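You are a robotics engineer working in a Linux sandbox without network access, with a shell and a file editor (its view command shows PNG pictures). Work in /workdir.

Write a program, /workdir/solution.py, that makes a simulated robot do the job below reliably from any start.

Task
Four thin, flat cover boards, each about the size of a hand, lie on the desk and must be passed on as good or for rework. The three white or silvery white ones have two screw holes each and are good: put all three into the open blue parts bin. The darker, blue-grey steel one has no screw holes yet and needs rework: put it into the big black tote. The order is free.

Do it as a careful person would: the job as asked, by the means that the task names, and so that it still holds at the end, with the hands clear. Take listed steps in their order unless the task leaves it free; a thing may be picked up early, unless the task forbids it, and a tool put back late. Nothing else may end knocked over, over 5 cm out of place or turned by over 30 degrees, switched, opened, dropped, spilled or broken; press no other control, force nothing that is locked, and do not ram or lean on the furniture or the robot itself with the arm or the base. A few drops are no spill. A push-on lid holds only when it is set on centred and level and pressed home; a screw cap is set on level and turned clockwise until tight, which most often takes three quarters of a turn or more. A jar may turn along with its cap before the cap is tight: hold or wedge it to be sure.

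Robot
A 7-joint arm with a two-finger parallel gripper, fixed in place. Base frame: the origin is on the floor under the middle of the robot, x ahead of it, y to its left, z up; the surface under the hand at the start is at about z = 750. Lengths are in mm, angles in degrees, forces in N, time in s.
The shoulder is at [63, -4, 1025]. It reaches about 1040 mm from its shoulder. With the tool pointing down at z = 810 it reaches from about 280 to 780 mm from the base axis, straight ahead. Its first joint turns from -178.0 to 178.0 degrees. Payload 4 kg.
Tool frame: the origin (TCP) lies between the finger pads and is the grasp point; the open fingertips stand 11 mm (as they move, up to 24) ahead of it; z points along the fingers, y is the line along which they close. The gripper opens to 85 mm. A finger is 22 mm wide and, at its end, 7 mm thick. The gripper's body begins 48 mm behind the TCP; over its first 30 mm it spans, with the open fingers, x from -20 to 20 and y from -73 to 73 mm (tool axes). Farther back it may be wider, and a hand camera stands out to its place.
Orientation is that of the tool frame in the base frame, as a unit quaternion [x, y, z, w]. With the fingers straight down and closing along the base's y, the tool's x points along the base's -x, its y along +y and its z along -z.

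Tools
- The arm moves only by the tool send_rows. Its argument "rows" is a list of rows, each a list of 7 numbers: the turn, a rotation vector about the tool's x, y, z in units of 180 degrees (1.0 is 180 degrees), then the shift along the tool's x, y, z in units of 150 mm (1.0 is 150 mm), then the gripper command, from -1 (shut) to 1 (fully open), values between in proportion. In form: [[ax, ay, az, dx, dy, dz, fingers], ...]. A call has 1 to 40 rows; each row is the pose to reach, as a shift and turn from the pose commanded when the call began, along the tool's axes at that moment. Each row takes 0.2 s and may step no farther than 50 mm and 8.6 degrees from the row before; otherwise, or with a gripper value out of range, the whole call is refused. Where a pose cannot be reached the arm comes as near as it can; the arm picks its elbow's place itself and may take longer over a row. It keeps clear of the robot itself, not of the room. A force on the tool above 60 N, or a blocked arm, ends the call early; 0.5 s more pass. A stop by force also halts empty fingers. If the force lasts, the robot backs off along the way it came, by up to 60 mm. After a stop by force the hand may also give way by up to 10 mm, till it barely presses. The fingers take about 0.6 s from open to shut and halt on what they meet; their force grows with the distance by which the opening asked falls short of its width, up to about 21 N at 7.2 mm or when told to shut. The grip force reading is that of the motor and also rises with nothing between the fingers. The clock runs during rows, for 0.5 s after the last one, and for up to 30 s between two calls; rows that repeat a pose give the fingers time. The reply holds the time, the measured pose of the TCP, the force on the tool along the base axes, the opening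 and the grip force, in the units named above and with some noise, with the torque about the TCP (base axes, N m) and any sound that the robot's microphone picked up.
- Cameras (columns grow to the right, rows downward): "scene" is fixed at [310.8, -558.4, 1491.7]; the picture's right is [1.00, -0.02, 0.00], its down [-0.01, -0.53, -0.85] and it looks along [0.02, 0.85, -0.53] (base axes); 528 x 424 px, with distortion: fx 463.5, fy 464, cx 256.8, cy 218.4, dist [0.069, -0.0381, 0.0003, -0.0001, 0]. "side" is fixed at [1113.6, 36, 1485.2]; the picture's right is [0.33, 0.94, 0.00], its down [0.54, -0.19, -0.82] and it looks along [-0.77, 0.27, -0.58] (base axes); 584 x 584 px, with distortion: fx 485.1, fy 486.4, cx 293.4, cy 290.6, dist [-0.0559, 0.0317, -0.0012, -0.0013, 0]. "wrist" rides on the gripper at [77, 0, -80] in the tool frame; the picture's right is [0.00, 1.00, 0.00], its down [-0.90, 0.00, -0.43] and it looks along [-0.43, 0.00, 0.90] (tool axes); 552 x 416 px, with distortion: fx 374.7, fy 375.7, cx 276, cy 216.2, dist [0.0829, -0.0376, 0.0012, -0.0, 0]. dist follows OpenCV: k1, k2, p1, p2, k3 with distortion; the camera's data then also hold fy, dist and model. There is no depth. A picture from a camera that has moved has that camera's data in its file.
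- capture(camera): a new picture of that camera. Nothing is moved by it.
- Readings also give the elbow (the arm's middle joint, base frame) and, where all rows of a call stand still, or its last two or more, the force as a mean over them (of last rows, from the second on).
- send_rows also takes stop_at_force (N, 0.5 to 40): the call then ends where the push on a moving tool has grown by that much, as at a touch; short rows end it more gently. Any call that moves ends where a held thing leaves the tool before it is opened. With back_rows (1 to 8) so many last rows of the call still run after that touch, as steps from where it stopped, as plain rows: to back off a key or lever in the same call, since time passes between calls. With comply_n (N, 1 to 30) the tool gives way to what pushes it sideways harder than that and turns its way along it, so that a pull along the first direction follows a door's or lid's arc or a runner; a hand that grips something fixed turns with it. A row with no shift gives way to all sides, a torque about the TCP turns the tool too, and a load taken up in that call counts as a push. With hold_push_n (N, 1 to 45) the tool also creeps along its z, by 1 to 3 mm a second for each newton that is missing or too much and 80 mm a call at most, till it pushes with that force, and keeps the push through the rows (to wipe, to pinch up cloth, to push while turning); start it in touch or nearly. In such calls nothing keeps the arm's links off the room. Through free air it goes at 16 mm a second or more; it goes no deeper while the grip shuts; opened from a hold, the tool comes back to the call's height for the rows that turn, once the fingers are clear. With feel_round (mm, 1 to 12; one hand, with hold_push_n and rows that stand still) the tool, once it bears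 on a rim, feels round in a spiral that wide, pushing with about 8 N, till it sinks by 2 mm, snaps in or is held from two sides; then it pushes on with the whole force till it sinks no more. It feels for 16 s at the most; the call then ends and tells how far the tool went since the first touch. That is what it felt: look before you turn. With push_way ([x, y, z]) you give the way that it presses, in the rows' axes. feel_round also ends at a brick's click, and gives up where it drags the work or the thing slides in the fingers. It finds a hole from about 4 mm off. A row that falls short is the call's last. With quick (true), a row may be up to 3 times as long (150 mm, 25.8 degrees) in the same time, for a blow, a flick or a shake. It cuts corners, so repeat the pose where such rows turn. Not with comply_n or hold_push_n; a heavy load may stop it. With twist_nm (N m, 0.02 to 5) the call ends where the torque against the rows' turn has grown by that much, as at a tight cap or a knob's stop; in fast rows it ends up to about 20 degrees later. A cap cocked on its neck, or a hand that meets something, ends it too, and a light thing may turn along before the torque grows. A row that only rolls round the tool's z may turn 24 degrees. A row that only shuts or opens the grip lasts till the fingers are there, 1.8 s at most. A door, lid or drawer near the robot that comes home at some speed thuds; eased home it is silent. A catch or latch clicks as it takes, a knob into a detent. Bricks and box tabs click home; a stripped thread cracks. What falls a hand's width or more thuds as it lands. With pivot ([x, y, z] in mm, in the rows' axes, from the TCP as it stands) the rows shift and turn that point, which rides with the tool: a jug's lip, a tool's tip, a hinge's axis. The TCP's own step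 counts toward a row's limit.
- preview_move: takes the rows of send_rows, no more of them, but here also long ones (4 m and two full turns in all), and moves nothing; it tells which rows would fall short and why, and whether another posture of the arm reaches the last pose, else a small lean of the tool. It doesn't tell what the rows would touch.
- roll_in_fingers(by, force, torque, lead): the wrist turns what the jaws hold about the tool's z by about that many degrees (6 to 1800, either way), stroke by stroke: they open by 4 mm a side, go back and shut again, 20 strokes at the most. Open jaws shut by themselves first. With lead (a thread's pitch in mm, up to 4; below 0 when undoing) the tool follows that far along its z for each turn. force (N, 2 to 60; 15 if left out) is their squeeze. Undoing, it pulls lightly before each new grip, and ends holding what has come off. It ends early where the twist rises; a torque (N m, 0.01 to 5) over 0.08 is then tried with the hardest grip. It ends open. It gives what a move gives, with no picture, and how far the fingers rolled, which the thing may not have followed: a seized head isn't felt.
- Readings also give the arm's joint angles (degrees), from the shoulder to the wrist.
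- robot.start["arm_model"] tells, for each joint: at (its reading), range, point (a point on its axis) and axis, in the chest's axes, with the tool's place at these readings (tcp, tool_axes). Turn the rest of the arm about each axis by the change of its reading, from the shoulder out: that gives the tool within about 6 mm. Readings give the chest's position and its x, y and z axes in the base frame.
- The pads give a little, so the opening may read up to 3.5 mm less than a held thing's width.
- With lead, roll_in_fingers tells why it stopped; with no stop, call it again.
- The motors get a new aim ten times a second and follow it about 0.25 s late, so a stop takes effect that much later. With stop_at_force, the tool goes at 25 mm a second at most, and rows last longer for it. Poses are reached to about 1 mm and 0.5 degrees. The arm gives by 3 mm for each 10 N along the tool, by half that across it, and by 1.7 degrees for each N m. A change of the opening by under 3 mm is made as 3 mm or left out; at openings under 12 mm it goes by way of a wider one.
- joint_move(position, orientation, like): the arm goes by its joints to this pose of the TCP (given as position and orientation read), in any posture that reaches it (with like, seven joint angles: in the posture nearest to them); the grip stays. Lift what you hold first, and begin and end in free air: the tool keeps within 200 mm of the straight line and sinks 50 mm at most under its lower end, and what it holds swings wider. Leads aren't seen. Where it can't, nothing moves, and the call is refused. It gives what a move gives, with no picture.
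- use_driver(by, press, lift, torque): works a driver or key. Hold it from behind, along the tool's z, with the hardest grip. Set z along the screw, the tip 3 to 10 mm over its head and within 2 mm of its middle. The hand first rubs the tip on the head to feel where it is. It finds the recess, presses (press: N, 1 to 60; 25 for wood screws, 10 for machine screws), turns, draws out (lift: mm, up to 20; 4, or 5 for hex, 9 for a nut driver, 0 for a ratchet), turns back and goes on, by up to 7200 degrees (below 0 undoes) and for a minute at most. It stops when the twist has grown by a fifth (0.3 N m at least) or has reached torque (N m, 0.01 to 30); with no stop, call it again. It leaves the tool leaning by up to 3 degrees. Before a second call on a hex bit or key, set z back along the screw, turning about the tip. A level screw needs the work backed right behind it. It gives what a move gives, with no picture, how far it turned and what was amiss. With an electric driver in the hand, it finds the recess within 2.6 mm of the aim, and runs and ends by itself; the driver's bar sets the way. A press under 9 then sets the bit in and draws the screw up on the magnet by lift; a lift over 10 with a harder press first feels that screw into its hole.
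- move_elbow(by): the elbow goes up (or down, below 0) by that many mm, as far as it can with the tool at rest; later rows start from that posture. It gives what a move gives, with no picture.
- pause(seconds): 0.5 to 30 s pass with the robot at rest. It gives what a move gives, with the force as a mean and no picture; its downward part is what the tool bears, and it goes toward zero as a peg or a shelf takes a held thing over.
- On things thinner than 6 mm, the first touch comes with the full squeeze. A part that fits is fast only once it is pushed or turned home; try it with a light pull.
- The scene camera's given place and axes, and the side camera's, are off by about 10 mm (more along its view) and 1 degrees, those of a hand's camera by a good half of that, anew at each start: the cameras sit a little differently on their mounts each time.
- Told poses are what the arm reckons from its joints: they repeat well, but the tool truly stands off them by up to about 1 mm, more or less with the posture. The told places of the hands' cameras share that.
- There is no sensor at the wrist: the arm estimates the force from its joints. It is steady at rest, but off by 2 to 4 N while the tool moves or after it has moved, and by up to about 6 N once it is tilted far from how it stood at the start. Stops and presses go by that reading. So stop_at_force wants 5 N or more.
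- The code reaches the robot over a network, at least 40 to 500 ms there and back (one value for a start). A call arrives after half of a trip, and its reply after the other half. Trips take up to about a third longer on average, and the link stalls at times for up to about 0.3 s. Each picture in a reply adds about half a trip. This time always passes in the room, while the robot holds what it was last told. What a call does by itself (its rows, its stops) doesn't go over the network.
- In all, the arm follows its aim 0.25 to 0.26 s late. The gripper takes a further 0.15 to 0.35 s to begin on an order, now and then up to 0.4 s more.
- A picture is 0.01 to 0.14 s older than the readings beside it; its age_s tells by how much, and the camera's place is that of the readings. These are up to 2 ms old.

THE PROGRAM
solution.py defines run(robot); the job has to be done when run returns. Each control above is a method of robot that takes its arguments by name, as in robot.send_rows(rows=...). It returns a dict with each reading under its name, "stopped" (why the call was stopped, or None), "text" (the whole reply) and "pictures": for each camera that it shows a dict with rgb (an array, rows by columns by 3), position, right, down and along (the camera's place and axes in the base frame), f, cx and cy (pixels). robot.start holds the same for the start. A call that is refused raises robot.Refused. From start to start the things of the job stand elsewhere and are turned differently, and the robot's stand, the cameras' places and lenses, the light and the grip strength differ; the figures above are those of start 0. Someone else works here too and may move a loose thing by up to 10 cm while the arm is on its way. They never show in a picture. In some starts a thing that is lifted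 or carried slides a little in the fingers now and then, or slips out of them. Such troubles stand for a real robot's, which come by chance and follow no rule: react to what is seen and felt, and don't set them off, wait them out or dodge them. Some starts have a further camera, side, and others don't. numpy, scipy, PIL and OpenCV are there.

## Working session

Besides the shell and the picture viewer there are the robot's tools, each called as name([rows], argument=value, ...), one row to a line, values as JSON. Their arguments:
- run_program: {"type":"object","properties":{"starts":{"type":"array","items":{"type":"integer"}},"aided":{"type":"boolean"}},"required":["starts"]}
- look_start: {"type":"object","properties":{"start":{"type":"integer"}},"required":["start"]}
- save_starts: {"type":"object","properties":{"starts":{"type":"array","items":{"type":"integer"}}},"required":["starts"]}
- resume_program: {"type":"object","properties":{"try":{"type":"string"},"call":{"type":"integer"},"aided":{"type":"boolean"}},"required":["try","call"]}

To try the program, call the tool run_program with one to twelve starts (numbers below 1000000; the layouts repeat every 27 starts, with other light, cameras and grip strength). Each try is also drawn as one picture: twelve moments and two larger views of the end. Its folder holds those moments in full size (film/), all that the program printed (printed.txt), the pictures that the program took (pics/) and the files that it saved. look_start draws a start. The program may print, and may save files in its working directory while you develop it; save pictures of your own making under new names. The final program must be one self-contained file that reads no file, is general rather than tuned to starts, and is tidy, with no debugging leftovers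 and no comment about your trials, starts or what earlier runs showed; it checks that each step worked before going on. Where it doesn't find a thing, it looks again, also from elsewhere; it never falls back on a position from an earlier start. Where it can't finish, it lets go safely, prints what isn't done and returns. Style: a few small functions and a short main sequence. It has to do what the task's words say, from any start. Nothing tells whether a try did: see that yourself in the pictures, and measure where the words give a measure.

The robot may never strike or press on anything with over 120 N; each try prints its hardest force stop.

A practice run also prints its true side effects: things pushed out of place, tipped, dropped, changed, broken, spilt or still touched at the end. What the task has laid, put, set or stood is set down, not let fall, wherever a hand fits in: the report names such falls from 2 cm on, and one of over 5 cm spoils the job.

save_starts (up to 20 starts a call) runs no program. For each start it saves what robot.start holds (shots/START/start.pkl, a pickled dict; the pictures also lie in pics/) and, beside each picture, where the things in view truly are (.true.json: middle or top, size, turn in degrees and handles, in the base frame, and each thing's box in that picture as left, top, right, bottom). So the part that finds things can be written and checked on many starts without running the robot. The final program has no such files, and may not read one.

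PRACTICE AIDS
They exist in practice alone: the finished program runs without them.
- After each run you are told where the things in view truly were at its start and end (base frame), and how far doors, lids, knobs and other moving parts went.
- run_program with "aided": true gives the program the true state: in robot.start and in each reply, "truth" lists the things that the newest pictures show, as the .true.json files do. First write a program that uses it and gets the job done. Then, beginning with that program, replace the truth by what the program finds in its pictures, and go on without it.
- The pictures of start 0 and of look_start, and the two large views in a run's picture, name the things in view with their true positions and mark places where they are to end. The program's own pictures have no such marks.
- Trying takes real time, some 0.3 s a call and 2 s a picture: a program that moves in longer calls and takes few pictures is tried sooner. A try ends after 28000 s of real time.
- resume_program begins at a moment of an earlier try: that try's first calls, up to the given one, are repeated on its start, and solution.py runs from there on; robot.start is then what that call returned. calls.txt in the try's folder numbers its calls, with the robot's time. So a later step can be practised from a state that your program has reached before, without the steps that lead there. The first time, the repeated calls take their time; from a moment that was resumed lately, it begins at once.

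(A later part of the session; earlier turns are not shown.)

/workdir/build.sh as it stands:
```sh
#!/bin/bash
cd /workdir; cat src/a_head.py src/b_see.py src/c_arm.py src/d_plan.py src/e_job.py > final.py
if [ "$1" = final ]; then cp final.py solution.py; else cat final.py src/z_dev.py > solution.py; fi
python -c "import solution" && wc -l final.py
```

```bash
cd /workdir; ./build.sh
```

```text
1037 final.py
```

run_program(starts=[4000,4002,4003,4004,4005,4006,4007,4010,4011], aided=true)

```text
start 4000: the program ran to its end; ended at 370 s after 158 calls; force stops 0; side effects: none; picture: runs/034_start4000/film.png
truly, at the start (base frame, mm): blank cover plate middle [293.0, 434.0, 752.0], turned 167.0 degrees; cover plates bin middle [725.0, 301.0, 795.0], turned -135.0 degrees; steel blank plate middle [433.0, 543.0, 751.0], turned 28.0 degrees; black storage tote middle [74.0, 774.0, 835.0], turned -132.0 degrees; blank cover plate middle [552.0, 486.0, 752.0], turned -19.0 degrees; blank cover plate middle [462.0, 239.0, 752.0], turned -61.0 degrees; purple cordless drill chuck middle [555.0, 220.0, 943.0], turned to -0.0 degrees (shut 0.0, open 360.0)
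truly, at the end (base frame, mm): blank cover plate middle [728.0, 301.0, 756.0], turned 45.0 degrees; cover plates bin middle [725.0, 301.0, 795.0], turned -135.0 degrees; steel blank plate middle [72.0, 780.0, 758.0], turned -43.0 degrees; black storage tote middle [74.0, 774.0, 835.0], turned -132.0 degrees; blank cover plate middle [725.0, 302.0, 761.0], turned -135.0 degrees; blank cover plate middle [726.0, 301.0, 766.0], turned -135.0 degrees; purple cordless drill chuck middle [555.0, 220.0, 943.0], turned to -0.0 degrees (shut 0.0, open 360.0); purple cordless drill direction switch middle [638.0, 151.0, 975.0], turned to 20.0 degrees (shut -20.0, open 20.0); purple cordless drill middle [620.0, 166.0, 883.0], turned -130.0 degrees; heat shrink sleeve middle [240.0, 542.0, 752.0], turned -69.0 degrees; heat shrink sleeve middle [252.0, 558.0, 752.0], turned -73.0 degrees; heat shrink sleeve middle [264.0, 574.0, 752.0], turned -77.0 degrees; heat shrink sleeve middle [276.0, 590.0, 752.0], turned -81.0 degrees
truly, parts that move: purple cordless drill chuck turns from 0 (shut) to 360 (open) degrees: -0 at the start, -0 to -0 on the way, -0 at the end; telephone one key slides from 0 (shut) to 3 (open) mm: -0 at the start, -0 to -0 on the way, -0 at the end; telephone four key slides from 0 (shut) to 3 (open) mm: -0 at the start, -0 to -0 on the way, -0 at the end; telephone seven key slides from 0 (shut) to 3 (open) mm: -0 at the start, -0 to -0 on the way, -0 at the end; purple cordless drill direction switch turns from -20 (shut) to 20 (open) degrees: 20 at the start, 20 to 20 on the way, 20 at the end; stubby impact driver chuck turns from 0 (shut) to 360 (open) degrees: -0 at the start, -0 to -0 on the way, -0 at the end; monitor power key slides from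 0 (shut) to 3 (open) mm: -0 at the start, -0 to -0 on the way, -0 at the end; telephone two key slides from 0 (shut) to 3 (open) mm: -0 at the start, -0 to -0 on the way, -0 at the end
survey8:dbtm picks trestle LOST[436 524 820] NOPUT picks trestle put0 LOST[503 506 764] put8 c0.90 pickw put1 c1.32 pickw LOST[517 485 892] NOPUT pickw put7 c1.26 slide pickw LOST[421 312 793] pickw put10 c1.19 cpu60

start 4002: the program ran to its end; ended at 315 s after 120 calls; force stops 0; side effects: none; picture: runs/034_start4002/film.png
truly, at the start (base frame, mm): blank cover plate middle [350.0, 441.0, 752.0], turned 157.0 degrees; cover plates bin middle [725.0, 301.0, 795.0], turned -135.0 degrees; steel blank plate middle [430.0, 584.0, 751.0], turned -145.0 degrees; black storage tote middle [74.0, 774.0, 835.0], turned -132.0 degrees; blank cover plate middle [567.0, 420.0, 752.0], turned 128.0 degrees; blank cover plate middle [468.0, 311.0, 752.0], turned -43.0 degrees; purple cordless drill chuck middle [555.0, 221.0, 943.0], turned to -0.0 degrees (shut 0.0, open 360.0); heat shrink sleeve middle [240.0, 542.0, 752.0], turned -69.0 degrees
truly, at the end (base frame, mm): blank cover plate middle [727.0, 300.0, 756.0], turned 45.0 degrees; cover plates bin middle [725.0, 301.0, 795.0], turned -135.0 degrees; steel blank plate middle [73.0, 775.0, 758.0], turned 137.0 degrees; black storage tote middle [74.0, 774.0, 835.0], turned -132.0 degrees; blank cover plate middle [728.0, 298.0, 761.0], turned 46.0 degrees; blank cover plate middle [707.0, 319.0, 766.0], turned -136.0 degrees; purple cordless drill chuck middle [555.0, 221.0, 943.0], turned to -0.0 degrees (shut 0.0, open 360.0); purple cordless drill direction switch middle [638.0, 151.0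, 975.0], turned to 20.0 degrees (shut -20.0, open 20.0); purple cordless drill middle [620.0, 166.0, 883.0], turned -130.0 degrees; heat shrink sleeve middle [240.0, 542.0, 752.0], turned -69.0 degrees; heat shrink sleeve middle [252.0, 558.0, 752.0], turned -73.0 degrees; heat shrink sleeve middle [264.0, 574.0, 752.0], turned -77.0 degrees; heat shrink sleeve middle [276.0, 590.0, 752.0], turned -81.0 degrees
truly, parts that move: purple cordless drill chuck turns from 0 (shut) to 360 (open) degrees: -0 at the start, -0 to -0 on the way, -0 at the end; telephone one key slides from 0 (shut) to 3 (open) mm: -0 at the start, -0 to -0 on the way, -0 at the end; telephone four key slides from 0 (shut) to 3 (open) mm: -0 at the start, -0 to -0 on the way, -0 at the end; telephone seven key slides from 0 (shut) to 3 (open) mm: -0 at the start, -0 to -0 on the way, -0 at the end; telephone star key slides from 0 (shut) to 3 (open) mm: -0 at the start, -0 to -0 on the way, -0 at the end; telephone two key slides from 0 (shut) to 3 (open) mm: -0 at the start, -0 to -0 on the way, -0 at the end; telephone five key slides from 0 (shut) to 3 (open) mm: -0 at the start, -0 to -0 on the way, -0 at the end; purple cordless drill direction switch turns from -20 (shut) to 20 (open) degrees: 20 at the start, 20 to 20 on the way, 20 at the end
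straight survey8:dbtm picks trestle put0 LOST[301 461 765] put7 c0.89 pickw put0 c1.29 slide slide pickw put5 c1.25 pickw put11 c1.23 cpu46

start 4003: the program ran to its end; ended at 516 s after 202 calls; force stops 0; side effects: none; picture: runs/034_start4003/film.png
truly, at the start (base frame, mm): blank cover plate middle [467.0, 414.0, 752.0], turned -136.0 degrees; cover plates bin middle [760.0, 265.0, 795.0], turned -135.0 degrees; steel blank plate middle [508.0, 575.0, 751.0], turned -46.0 degrees; black storage tote middle [109.0, 739.0, 835.0], turned -132.0 degrees; blank cover plate middle [594.0, 424.0, 752.0], turned -135.0 degrees; blank cover plate middle [453.0, 264.0, 752.0], turned -112.0 degrees; purple cordless drill chuck middle [590.0, 185.0, 943.0], turned to -0.0 degrees (shut 0.0, open 360.0); purple cordless drill direction switch middle [673.0, 116.0, 975.0], turned to 20.0 degrees (shut -20.0, open 20.0); purple cordless drill trigger middle [642.0, 142.0, 901.0], slid to -0.0 (shut 0.0, open 8.0); purple cordless drill middle [655.0, 130.0, 883.0], turned -130.0 degrees
truly, at the end (base frame, mm): blank cover plate middle [769.0, 267.0, 756.0], turned -135.0 degrees; cover plates bin middle [760.0, 265.0, 795.0], turned -135.0 degrees; steel blank plate middle [112.0, 740.0, 758.0], turned 138.0 degrees; black storage tote middle [109.0, 739.0, 835.0], turned -132.0 degrees; blank cover plate middle [765.0, 267.0, 761.0], turned -134.0 degrees; blank cover plate middle [791.0, 244.0, 766.0], turned -135.0 degrees; purple cordless drill chuck middle [590.0, 185.0, 943.0], turned to -0.0 degrees (shut 0.0, open 360.0); heat shrink sleeve middle [276.0, 506.0, 752.0], turned -69.0 degrees; purple cordless drill direction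 switch middle [673.0, 116.0, 975.0], turned to 20.0 degrees (shut -20.0, open 20.0); heat shrink sleeve middle [288.0, 523.0, 752.0], turned -73.0 degrees; purple cordless drill middle [655.0, 130.0, 883.0], turned -130.0 degrees; heat shrink sleeve middle [300.0, 539.0, 752.0], turned -77.0 degrees; heat shrink sleeve middle [312.0, 555.0, 752.0], turned -81.0 degrees; heat shrink sleeve middle [221.0, 550.0, 752.0], turned -43.0 degrees; heat shrink sleeve middle [233.0, 566.0, 752.0], turned -47.0 degrees; black test lead middle [301.0, 580.0, 752.0]
truly, parts that move: purple cordless drill chuck turns from 0 (shut) to 360 (open) degrees: -0 at the start, -0 to -0 on the way, -0 at the end; purple cordless drill direction switch turns from -20 (shut) to 20 (open) degrees: 20 at the start, 20 to 20 on the way, 20 at the end; purple cordless drill trigger slides from 0 (shut) to 8 (open) mm: -0 at the start, -0 to -0 on the way, -0 at the end; stubby impact driver chuck turns from 0 (shut) to 360 (open) degrees: -0 at the start, -0 to -0 on the way, -0 at the end; telephone one key slides from 0 (shut) to 3 (open) mm: -0 at the start, -0 to -0 on the way, -0 at the end; telephone two key slides from 0 (shut) to 3 (open) mm: -0 at the start, -0 to -0 on the way, -0 at the end; telephone four key slides from 0 (shut) to 3 (open) mm: -0 at the start, -0 to -0 on the way, -0 at the end; telephone five key slides from 0 (shut) to 3 (open) mm: -0 at the start, -0 to -0 on the way, -0 at the end
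survey8:dbtm LOST[490 394 793] pickw pickw put3 c1.28 pickw put8 c1.26 slide picks trestle LOST[514 544 820] NOPUT slide LOST[494 560 792] picks trestle straight picks trestle put1 LOST[473 316 793] picks trestle put-4 put5 c0.92 pickw put14 c1.06 cpu79

start 4004: the program ran to its end; ended at 306 s after 117 calls; force stops 0; side effects: none; picture: runs/034_start4004/film.png
truly, at the start (base frame, mm): blank cover plate middle [344.0, 463.0, 752.0], turned -54.0 degrees; cover plates bin middle [689.0, 265.0, 795.0], turned -135.0 degrees; steel blank plate middle [417.0, 530.0, 751.0], turned -45.0 degrees; black storage tote middle [39.0, 739.0, 835.0], turned -132.0 degrees; blank cover plate middle [522.0, 458.0, 752.0], turned -137.0 degrees; blank cover plate middle [443.0, 231.0, 752.0], turned 66.0 degrees; purple cordless drill chuck middle [519.0, 185.0, 943.0], turned to -0.0 degrees (shut 0.0, open 360.0)
truly, at the end (base frame, mm): blank cover plate middle [693.0, 262.0, 756.0], turned -136.0 degrees; cover plates bin middle [689.0, 265.0, 795.0], turned -135.0 degrees; steel blank plate middle [33.0, 740.0, 758.0], turned 137.0 degrees; black storage tote middle [39.0, 739.0, 835.0], turned -132.0 degrees; blank cover plate middle [691.0, 262.0, 761.0], turned -135.0 degrees; blank cover plate middle [690.0, 263.0, 766.0], turned 45.0 degrees; purple cordless drill chuck middle [519.0, 185.0, 943.0], turned to -0.0 degrees (shut 0.0, open 360.0); purple cordless drill direction switch middle [602.0, 116.0, 975.0], turned to 20.0 degrees (shut -20.0, open 20.0); purple cordless drill middle [585.0, 130.0, 883.0], turned -130.0 degrees; heat shrink sleeve middle [205.0, 506.0, 752.0], turned -69.0 degrees; heat shrink sleeve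 middle [217.0, 523.0, 752.0], turned -73.0 degrees; heat shrink sleeve middle [229.0, 539.0, 752.0], turned -77.0 degrees; heat shrink sleeve middle [241.0, 555.0, 752.0], turned -81.0 degrees; black test lead middle [230.0, 580.0, 752.0]; heat shrink sleeve middle [150.0, 550.0, 752.0], turned -43.0 degrees; drill battery pack middle [582.0, 132.0, 772.0], turned -130.0 degrees
truly, parts that move: purple cordless drill chuck turns from 0 (shut) to 360 (open) degrees: -0 at the start, -0 to -0 on the way, -0 at the end; telephone one key slides from 0 (shut) to 3 (open) mm: -0 at the start, -0 to -0 on the way, -0 at the end; telephone four key slides from 0 (shut) to 3 (open) mm: -0 at the start, -0 to -0 on the way, -0 at the end; telephone seven key slides from 0 (shut) to 3 (open) mm: -0 at the start, -0 to -0 on the way, -0 at the end; telephone two key slides from 0 (shut) to 3 (open) mm: -0 at the start, -0 to -0 on the way, -0 at the end; telephone star key slides from 0 (shut) to 3 (open) mm: -0 at the start, -0 to -0 on the way, -0 at the end; telephone five key slides from 0 (shut) to 3 (open) mm: -0 at the start, -0 to -0 on the way, -0 at the end; telephone eight key slides from 0 (shut) to 3 (open) mm: -0 at the start, -0 to -0 on the way, -0 at the end
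straight survey8:dbtm straight pickw put0 c1.26 picks trestle put0 put4 c0.91 pickw put6 c1.24 slide pickw put11 c1.21 cpu46

start 4005: the program ran to its end; ended at 322 s after 114 calls; force stops 0; side effects: none; picture: runs/034_start4005/film.png
truly, at the start (base frame, mm): blank cover plate middle [293.0, 329.0, 752.0], turned -147.0 degrees; cover plates bin middle [725.0, 230.0, 795.0], turned -135.0 degrees; steel blank plate middle [420.0, 479.0, 751.0], turned 96.0 degrees; black storage tote middle [74.0, 704.0, 835.0], turned -132.0 degrees; blank cover plate middle [554.0, 368.0, 752.0], turned -78.0 degrees; blank cover plate middle [435.0, 243.0, 752.0], turned 41.0 degrees; purple cordless drill chuck middle [555.0, 150.0, 943.0], turned to -0.0 degrees (shut 0.0, open 360.0); purple cordless drill direction switch middle [638.0, 80.0, 975.0], turned to 20.0 degrees (shut -20.0, open 20.0); purple cordless drill trigger middle [607.0, 106.0, 901.0], slid to -0.0 (shut 0.0, open 8.0); purple cordless drill middle [620.0, 95.0, 883.0], turned -130.0 degrees; camera monitor middle [734.0, 458.0, 1000.0], turned -45.0 degrees; drill battery pack middle [618.0, 97.0, 772.0], turned -130.0 degrees
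truly, at the end (base frame, mm): blank cover plate middle [729.0, 229.0, 761.0], turned -135.0 degrees; cover plates bin middle [726.0, 230.0, 795.0], turned -135.0 degrees; steel blank plate middle [82.0, 696.0, 758.0], turned -43.0 degrees; black storage tote middle [74.0, 704.0, 835.0], turned -132.0 degrees; blank cover plate middle [729.0, 230.0, 756.0], turned -136.0 degrees; blank cover plate middle [749.0, 209.0, 766.0], turned 45.0 degrees; purple cordless drill chuck middle [555.0, 150.0, 943.0], turned to -0.0 degrees (shut 0.0, open 360.0); purple cordless drill trigger middle [607.0, 106.0, 901.0], slid to -0.0 (shut 0.0, open 8.0); heat shrink sleeve middle [240.0, 471.0, 752.0], turned -69.0 degrees; purple cordless drill direction switch middle [638.0, 80.0, 975.0], turned to 20.0 degrees (shut -20.0, open 20.0); heat shrink sleeve middle [252.0, 487.0, 752.0], turned -73.0 degrees; heat shrink sleeve middle [264.0, 503.0, 752.0], turned -77.0 degrees; purple cordless drill middle [620.0, 95.0, 883.0], turned -130.0 degrees; heat shrink sleeve middle [276.0, 520.0, 752.0], turned -81.0 degrees; heat shrink sleeve middle [185.0, 515.0, 752.0], turned -43.0 degrees; black test lead middle [265.0, 544.0, 752.0]
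truly, parts that move: purple cordless drill chuck turns from 0 (shut) to 360 (open) degrees: -0 at the start, -0 to -0 on the way, -0 at the end; purple cordless drill direction switch turns from -20 (shut) to 20 (open) degrees: 20 at the start, 20 to 20 on the way, 20 at the end; purple cordless drill trigger slides from 0 (shut) to 8 (open) mm: -0 at the start, -0 to -0 on the way, -0 at the end; telephone one key slides from 0 (shut) to 3 (open) mm: -0 at the start, -0 to -0 on the way, -0 at the end; telephone four key slides from 0 (shut) to 3 (open) mm: -0 at the start, -0 to -0 on the way, -0 at the end; telephone seven key slides from 0 (shut) to 3 (open) mm: -0 at the start, -0 to -0 on the way, -0 at the end; telephone two key slides from 0 (shut) to 3 (open) mm: -0 at the start, -0 to -0 on the way, -0 at the end; telephone five key slides from 0 (shut) to 3 (open) mm: -0 at the start, -0 to -0 on the way, -0 at the end
survey8:dbtm picks trestle put0 put7 c0.91 pickw put1 c1.30 MISSw pickw put6 c0.91 pickw put12 c1.14 cpu49

start 4006: the program ran to its end; ended at 340 s after 127 calls; force stops 0; side effects: none; picture: runs/034_start4006/film.png
truly, at the start (base frame, mm): blank cover plate middle [274.0, 470.0, 752.0], turned 171.0 degrees; cover plates bin middle [654.0, 301.0, 795.0], turned -135.0 degrees; steel blank plate middle [391.0, 589.0, 751.0], turned -74.0 degrees; black storage tote middle [3.0, 774.0, 835.0], turned -132.0 degrees; blank cover plate middle [416.0, 424.0, 752.0], turned 116.0 degrees; blank cover plate middle [397.0, 204.0, 752.0], turned 51.0 degrees; purple cordless drill chuck middle [484.0, 221.0, 943.0], turned to -0.0 degrees (shut 0.0, open 360.0)
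truly, at the end (base frame, mm): blank cover plate middle [657.0, 299.0, 756.0], turned 45.0 degrees; cover plates bin middle [654.0, 301.0, 795.0], turned -135.0 degrees; steel blank plate middle [-6.0, 780.0, 758.0], turned -42.0 degrees; black storage tote middle [3.0, 774.0, 835.0], turned -132.0 degrees; blank cover plate middle [656.0, 297.0, 761.0], turned 45.0 degrees; blank cover plate middle [655.0, 298.0, 766.0], turned 45.0 degrees; purple cordless drill chuck middle [484.0, 221.0, 943.0], turned to -0.0 degrees (shut 0.0, open 360.0); purple cordless drill direction switch middle [567.0, 151.0, 975.0], turned to 20.0 degrees (shut -20.0, open 20.0); purple cordless drill middle [549.0, 166.0, 883.0], turned -130.0 degrees; heat shrink sleeve middle [170.0, 542.0, 752.0], turned -69.0 degrees; drill battery pack middle [547.0, 168.0, 772.0], turned -130.0 degrees; heat shrink sleeve middle [182.0, 558.0, 752.0], turned -73.0 degrees; heat shrink sleeve middle [194.0, 574.0, 752.0], turned -77.0 degrees; heat shrink sleeve middle [206.0, 590.0, 752.0], turned -81.0 degrees
truly, parts that move: purple cordless drill chuck turns from 0 (shut) to 360 (open) degrees: -0 at the start, -0 to -0 on the way, -0 at the end; telephone one key slides from 0 (shut) to 3 (open) mm: -0 at the start, -0 to -0 on the way, -0 at the end; telephone four key slides from 0 (shut) to 3 (open) mm: -0 at the start, -0 to -0 on the way, -0 at the end; purple cordless drill direction switch turns from -20 (shut) to 20 (open) degrees: 20 at the start, 20 to 20 on the way, 20 at the end; stubby impact driver chuck turns from 0 (shut) to 360 (open) degrees: -0 at the start, -0 to -0 on the way, -0 at the end; monitor power key slides from 0 (shut) to 3 (open) mm: -0 at the start, -0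 to -0 on the way, -0 at the end; telephone two key slides from 0 (shut) to 3 (open) mm: -0 at the start, -0 to -0 on the way, -0 at the end; telephone five key slides from 0 (shut) to 3 (open) mm: -0 at the start, -0 to -0 on the way, -0 at the end
straight survey8:dbtm straight picks trestle put0 LOST[327 461 763] put3 c0.82 pickw put2 c1.19 pickw put6 c1.19 slide slide pickw put10 c1.08 cpu49

start 4007: the program ran to its end; ended at 405 s after 156 calls; force stops 0; side effects: none; picture: runs/034_start4007/film.png
truly, at the start (base frame, mm): blank cover plate middle [334.0, 375.0, 752.0], turned 58.0 degrees; cover plates bin middle [689.0, 265.0, 795.0], turned -135.0 degrees; steel blank plate middle [359.0, 475.0, 751.0], turned 137.0 degrees; black storage tote middle [39.0, 739.0, 835.0], turned -132.0 degrees; blank cover plate middle [523.0, 406.0, 752.0], turned 74.0 degrees; blank cover plate middle [445.0, 229.0, 752.0], turned -162.0 degrees; purple cordless drill chuck middle [519.0, 185.0, 943.0], turned to -0.0 degrees (shut 0.0, open 360.0); purple cordless drill direction switch middle [602.0, 116.0, 975.0], turned to 20.0 degrees (shut -20.0, open 20.0); purple cordless drill trigger middle [571.0, 142.0, 901.0], slid to -0.0 (shut 0.0, open 8.0); purple cordless drill middle [585.0, 130.0, 883.0], turned -130.0 degrees
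truly, at the end (base frame, mm): blank cover plate middle [692.0, 264.0, 756.0], turned 45.0 degrees; cover plates bin middle [689.0, 265.0, 795.0], turned -135.0 degrees; steel blank plate middle [30.0, 744.0, 758.0], turned 138.0 degrees; black storage tote middle [39.0, 739.0, 835.0], turned -132.0 degrees; blank cover plate middle [713.0, 241.0, 761.0], turned 45.0 degrees; blank cover plate middle [689.0, 264.0, 766.0], turned -136.0 degrees; purple cordless drill chuck middle [519.0, 185.0, 943.0], turned to -0.0 degrees (shut 0.0, open 360.0); purple cordless drill direction switch middle [602.0, 116.0, 975.0], turned to 20.0 degrees (shut -20.0, open 20.0); purple cordless drill middle [585.0, 130.0, 883.0], turned -130.0 degrees; heat shrink sleeve middle [205.0, 506.0, 752.0], turned -69.0 degrees; heat shrink sleeve middle [217.0, 523.0, 752.0], turned -73.0 degrees; heat shrink sleeve middle [229.0, 539.0, 752.0], turned -77.0 degrees; heat shrink sleeve middle [241.0, 555.0, 752.0], turned -81.0 degrees; drill battery pack middle [582.0, 132.0, 772.0], turned -130.0 degrees; black test lead middle [230.0, 580.0, 752.0]; heat shrink sleeve middle [150.0, 550.0, 752.0], turned -43.0 degrees
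truly, parts that move: purple cordless drill chuck turns from 0 (shut) to 360 (open) degrees: -0 at the start, -0 to -0 on the way, -0 at the end; purple cordless drill direction switch turns from -20 (shut) to 20 (open) degrees: 20 at the start, 20 to 20 on the way, 20 at the end; purple cordless drill trigger slides from 0 (shut) to 8 (open) mm: -0 at the start, -0 to -0 on the way, -0 at the end; telephone one key slides from 0 (shut) to 3 (open) mm: -0 at the start, -0 to -0 on the way, -0 at the end; telephone four key slides from 0 (shut) to 3 (open) mm: -0 at the start, -0 to -0 on the way, -0 at the end; telephone seven key slides from 0 (shut) to 3 (open) mm: -0 at the start, -0 to -0 on the way, -0 at the end; telephone two key slides from 0 (shut) to 3 (open) mm: -0 at the start, -0 to -0 on the way, -0 at the end; telephone five key slides from 0 (shut) to 3 (open) mm: -0 at the start, -0 to -0 on the way, -0 at the end
straight survey8:dbtm straight MISSs picks trestle put0 put0 c0.88 LOST[307 389 763] pickw LOST[390 394 903] NOPUT pickw put1 c1.28 pickw put6 c1.18 slide pickw put10 c1.14 cpu68

start 4010: the program ran to its end; ended at 264 s after 107 calls; force stops 0; side effects: none; picture: runs/034_start4010/film.png
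truly, at the start (base frame, mm): blank cover plate middle [283.0, 443.0, 752.0], turned 113.0 degrees; cover plates bin middle [689.0, 336.0, 795.0], turned -135.0 degrees; steel blank plate middle [417.0, 601.0, 751.0], turned -45.0 degrees; black storage tote middle [39.0, 810.0, 835.0], turned -132.0 degrees; blank cover plate middle [454.0, 465.0, 752.0], turned -148.0 degrees; blank cover plate middle [361.0, 349.0, 752.0], turned -63.0 degrees
truly, at the end (base frame, mm): blank cover plate middle [696.0, 338.0, 761.0], turned 45.0 degrees; cover plates bin middle [689.0, 336.0, 795.0], turned -135.0 degrees; steel blank plate middle [33.0, 820.0, 758.0], turned 138.0 degrees; black storage tote middle [39.0, 810.0, 835.0], turned -132.0 degrees; blank cover plate middle [694.0, 338.0, 766.0], turned -135.0 degrees; blank cover plate middle [697.0, 336.0, 756.0], turned -135.0 degrees; purple cordless drill chuck middle [519.0, 256.0, 943.0], turned to -0.0 degrees (shut 0.0, open 360.0); purple cordless drill direction switch middle [602.0, 186.0, 975.0], turned to 20.0 degrees (shut -20.0, open 20.0); purple cordless drill middle [585.0, 201.0, 883.0], turned -130.0 degrees; heat shrink sleeve middle [205.0, 577.0, 752.0], turned -69.0 degrees; drill battery pack middle [582.0, 203.0, 772.0], turned -130.0 degrees; heat shrink sleeve middle [217.0, 593.0, 752.0], turned -73.0 degrees
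truly, parts that move: purple cordless drill chuck turns from 0 (shut) to 360 (open) degrees: -0 at the start, -0 to -0 on the way, -0 at the end; purple cordless drill direction switch turns from -20 (shut) to 20 (open) degrees: 20 at the start, 20 to 20 on the way, 20 at the end; stubby impact driver chuck turns from 0 (shut) to 360 (open) degrees: -0 at the start, -0 to -0 on the way, -0 at the end; monitor power key slides from 0 (shut) to 3 (open) mm: -0 at the start, -0 to -0 on the way, -0 at the end; telephone one key slides from 0 (shut) to 3 (open) mm: -0 at the start, -0 to -0 on the way, -0 at the end; telephone two key slides from 0 (shut) to 3 (open) mm: -0 at the start, -0 to -0 on the way, -0 at the end; telephone four key slides from 0 (shut) to 3 (open) mm: -0 at the start, -0 to -0 on the way, -0 at the end; telephone five key slides from 0 (shut) to 3 (open) mm: -0 at the start, -0 to -0 on the way, -0 at the end
survey8:dbtm picks trestle put0 put14 c0.91 pickw put2 c1.32 pickw put6 c1.31 MISSw pickw put11 c0.93 cpu43

start 4011: the program ran to its end; ended at 337 s after 137 calls; force stops 0; side effects: none; picture: runs/034_start4011/film.png
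truly, at the start (base frame, mm): blank cover plate middle [256.0, 365.0, 752.0], turned -97.0 degrees; cover plates bin middle [689.0, 265.0, 795.0], turned -135.0 degrees; steel blank plate middle [381.0, 475.0, 751.0], turned -40.0 degrees; black storage tote middle [39.0, 739.0, 835.0], turned -132.0 degrees; blank cover plate middle [484.0, 439.0, 752.0], turned 137.0 degrees; blank cover plate middle [460.0, 237.0, 752.0], turned -132.0 degrees; purple cordless drill chuck middle [519.0, 185.0, 943.0], turned to -0.0 degrees (shut 0.0, open 360.0); purple cordless drill direction switch middle [602.0, 116.0, 975.0], turned to 20.0 degrees (shut -20.0, open 20.0); purple cordless drill trigger middle [571.0, 142.0, 901.0], slid to -0.0 (shut 0.0, open 8.0)
truly, at the end (base frame, mm): blank cover plate middle [696.0, 266.0, 761.0], turned -135.0 degrees; cover plates bin middle [689.0, 265.0, 795.0], turned -135.0 degrees; steel blank plate middle [31.0, 750.0, 758.0], turned -42.0 degrees; black storage tote middle [39.0, 739.0, 835.0], turned -132.0 degrees; blank cover plate middle [694.0, 271.0, 756.0], turned 45.0 degrees; blank cover plate middle [696.0, 267.0, 766.0], turned -135.0 degrees; purple cordless drill chuck middle [519.0, 185.0, 943.0], turned to -0.0 degrees (shut 0.0, open 360.0); purple cordless drill trigger middle [571.0, 142.0, 901.0], slid to -0.0 (shut 0.0, open 8.0); purple cordless drill direction switch middle [602.0, 116.0, 975.0], turned to 20.0 degrees (shut -20.0, open 20.0); purple cordless drill middle [585.0, 130.0, 883.0], turned -130.0 degrees; heat shrink sleeve middle [205.0, 506.0, 752.0], turned -69.0 degrees; heat shrink sleeve middle [217.0, 523.0, 752.0], turned -73.0 degrees; heat shrink sleeve middle [229.0,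 539.0, 752.0], turned -77.0 degrees; heat shrink sleeve middle [241.0, 555.0, 752.0], turned -81.0 degrees; black test lead middle [230.0, 580.0, 752.0]; heat shrink sleeve middle [150.0, 550.0, 752.0], turned -43.0 degrees
truly, parts that move: purple cordless drill chuck turns from 0 (shut) to 360 (open) degrees: -0 at the start, -0 to -0 on the way, -0 at the end; purple cordless drill direction switch turns from -20 (shut) to 20 (open) degrees: 20 at the start, 20 to 20 on the way, 20 at the end; purple cordless drill trigger slides from 0 (shut) to 8 (open) mm: -0 at the start, -0 to -0 on the way, -0 at the end; telephone one key slides from 0 (shut) to 3 (open) mm: -0 at the start, -0 to -0 on the way, -0 at the end; telephone four key slides from 0 (shut) to 3 (open) mm: -0 at the start, -0 to -0 on the way, -0 at the end; telephone seven key slides from 0 (shut) to 3 (open) mm: -0 at the start, -0 to -0 on the way, -0 at the end; telephone two key slides from 0 (shut) to 3 (open) mm: -0 at the start, -0 to -0 on the way, -0 at the end; telephone star key slides from 0 (shut) to 3 (open) mm: -0 at the start, -0 to -0 on the way, -0 at the end
straight survey8:dbtm straight picks trestle put0 LOST[524 405 763] put1 c0.90 pickw put1 c1.31 MISSw straight pickw put6 c1.31 slide pickw put11 c1.24 cpu56
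```

```bash
cd /workdir; ./build.sh final; md5sum solution.py runs/033_start4000/solution.py
```

```text
1037 final.py
26ee5a0eb67515f2c2af8d35c995e5e9  solution.py
26ee5a0eb67515f2c2af8d35c995e5e9  runs/033_start4000/solution.py
```

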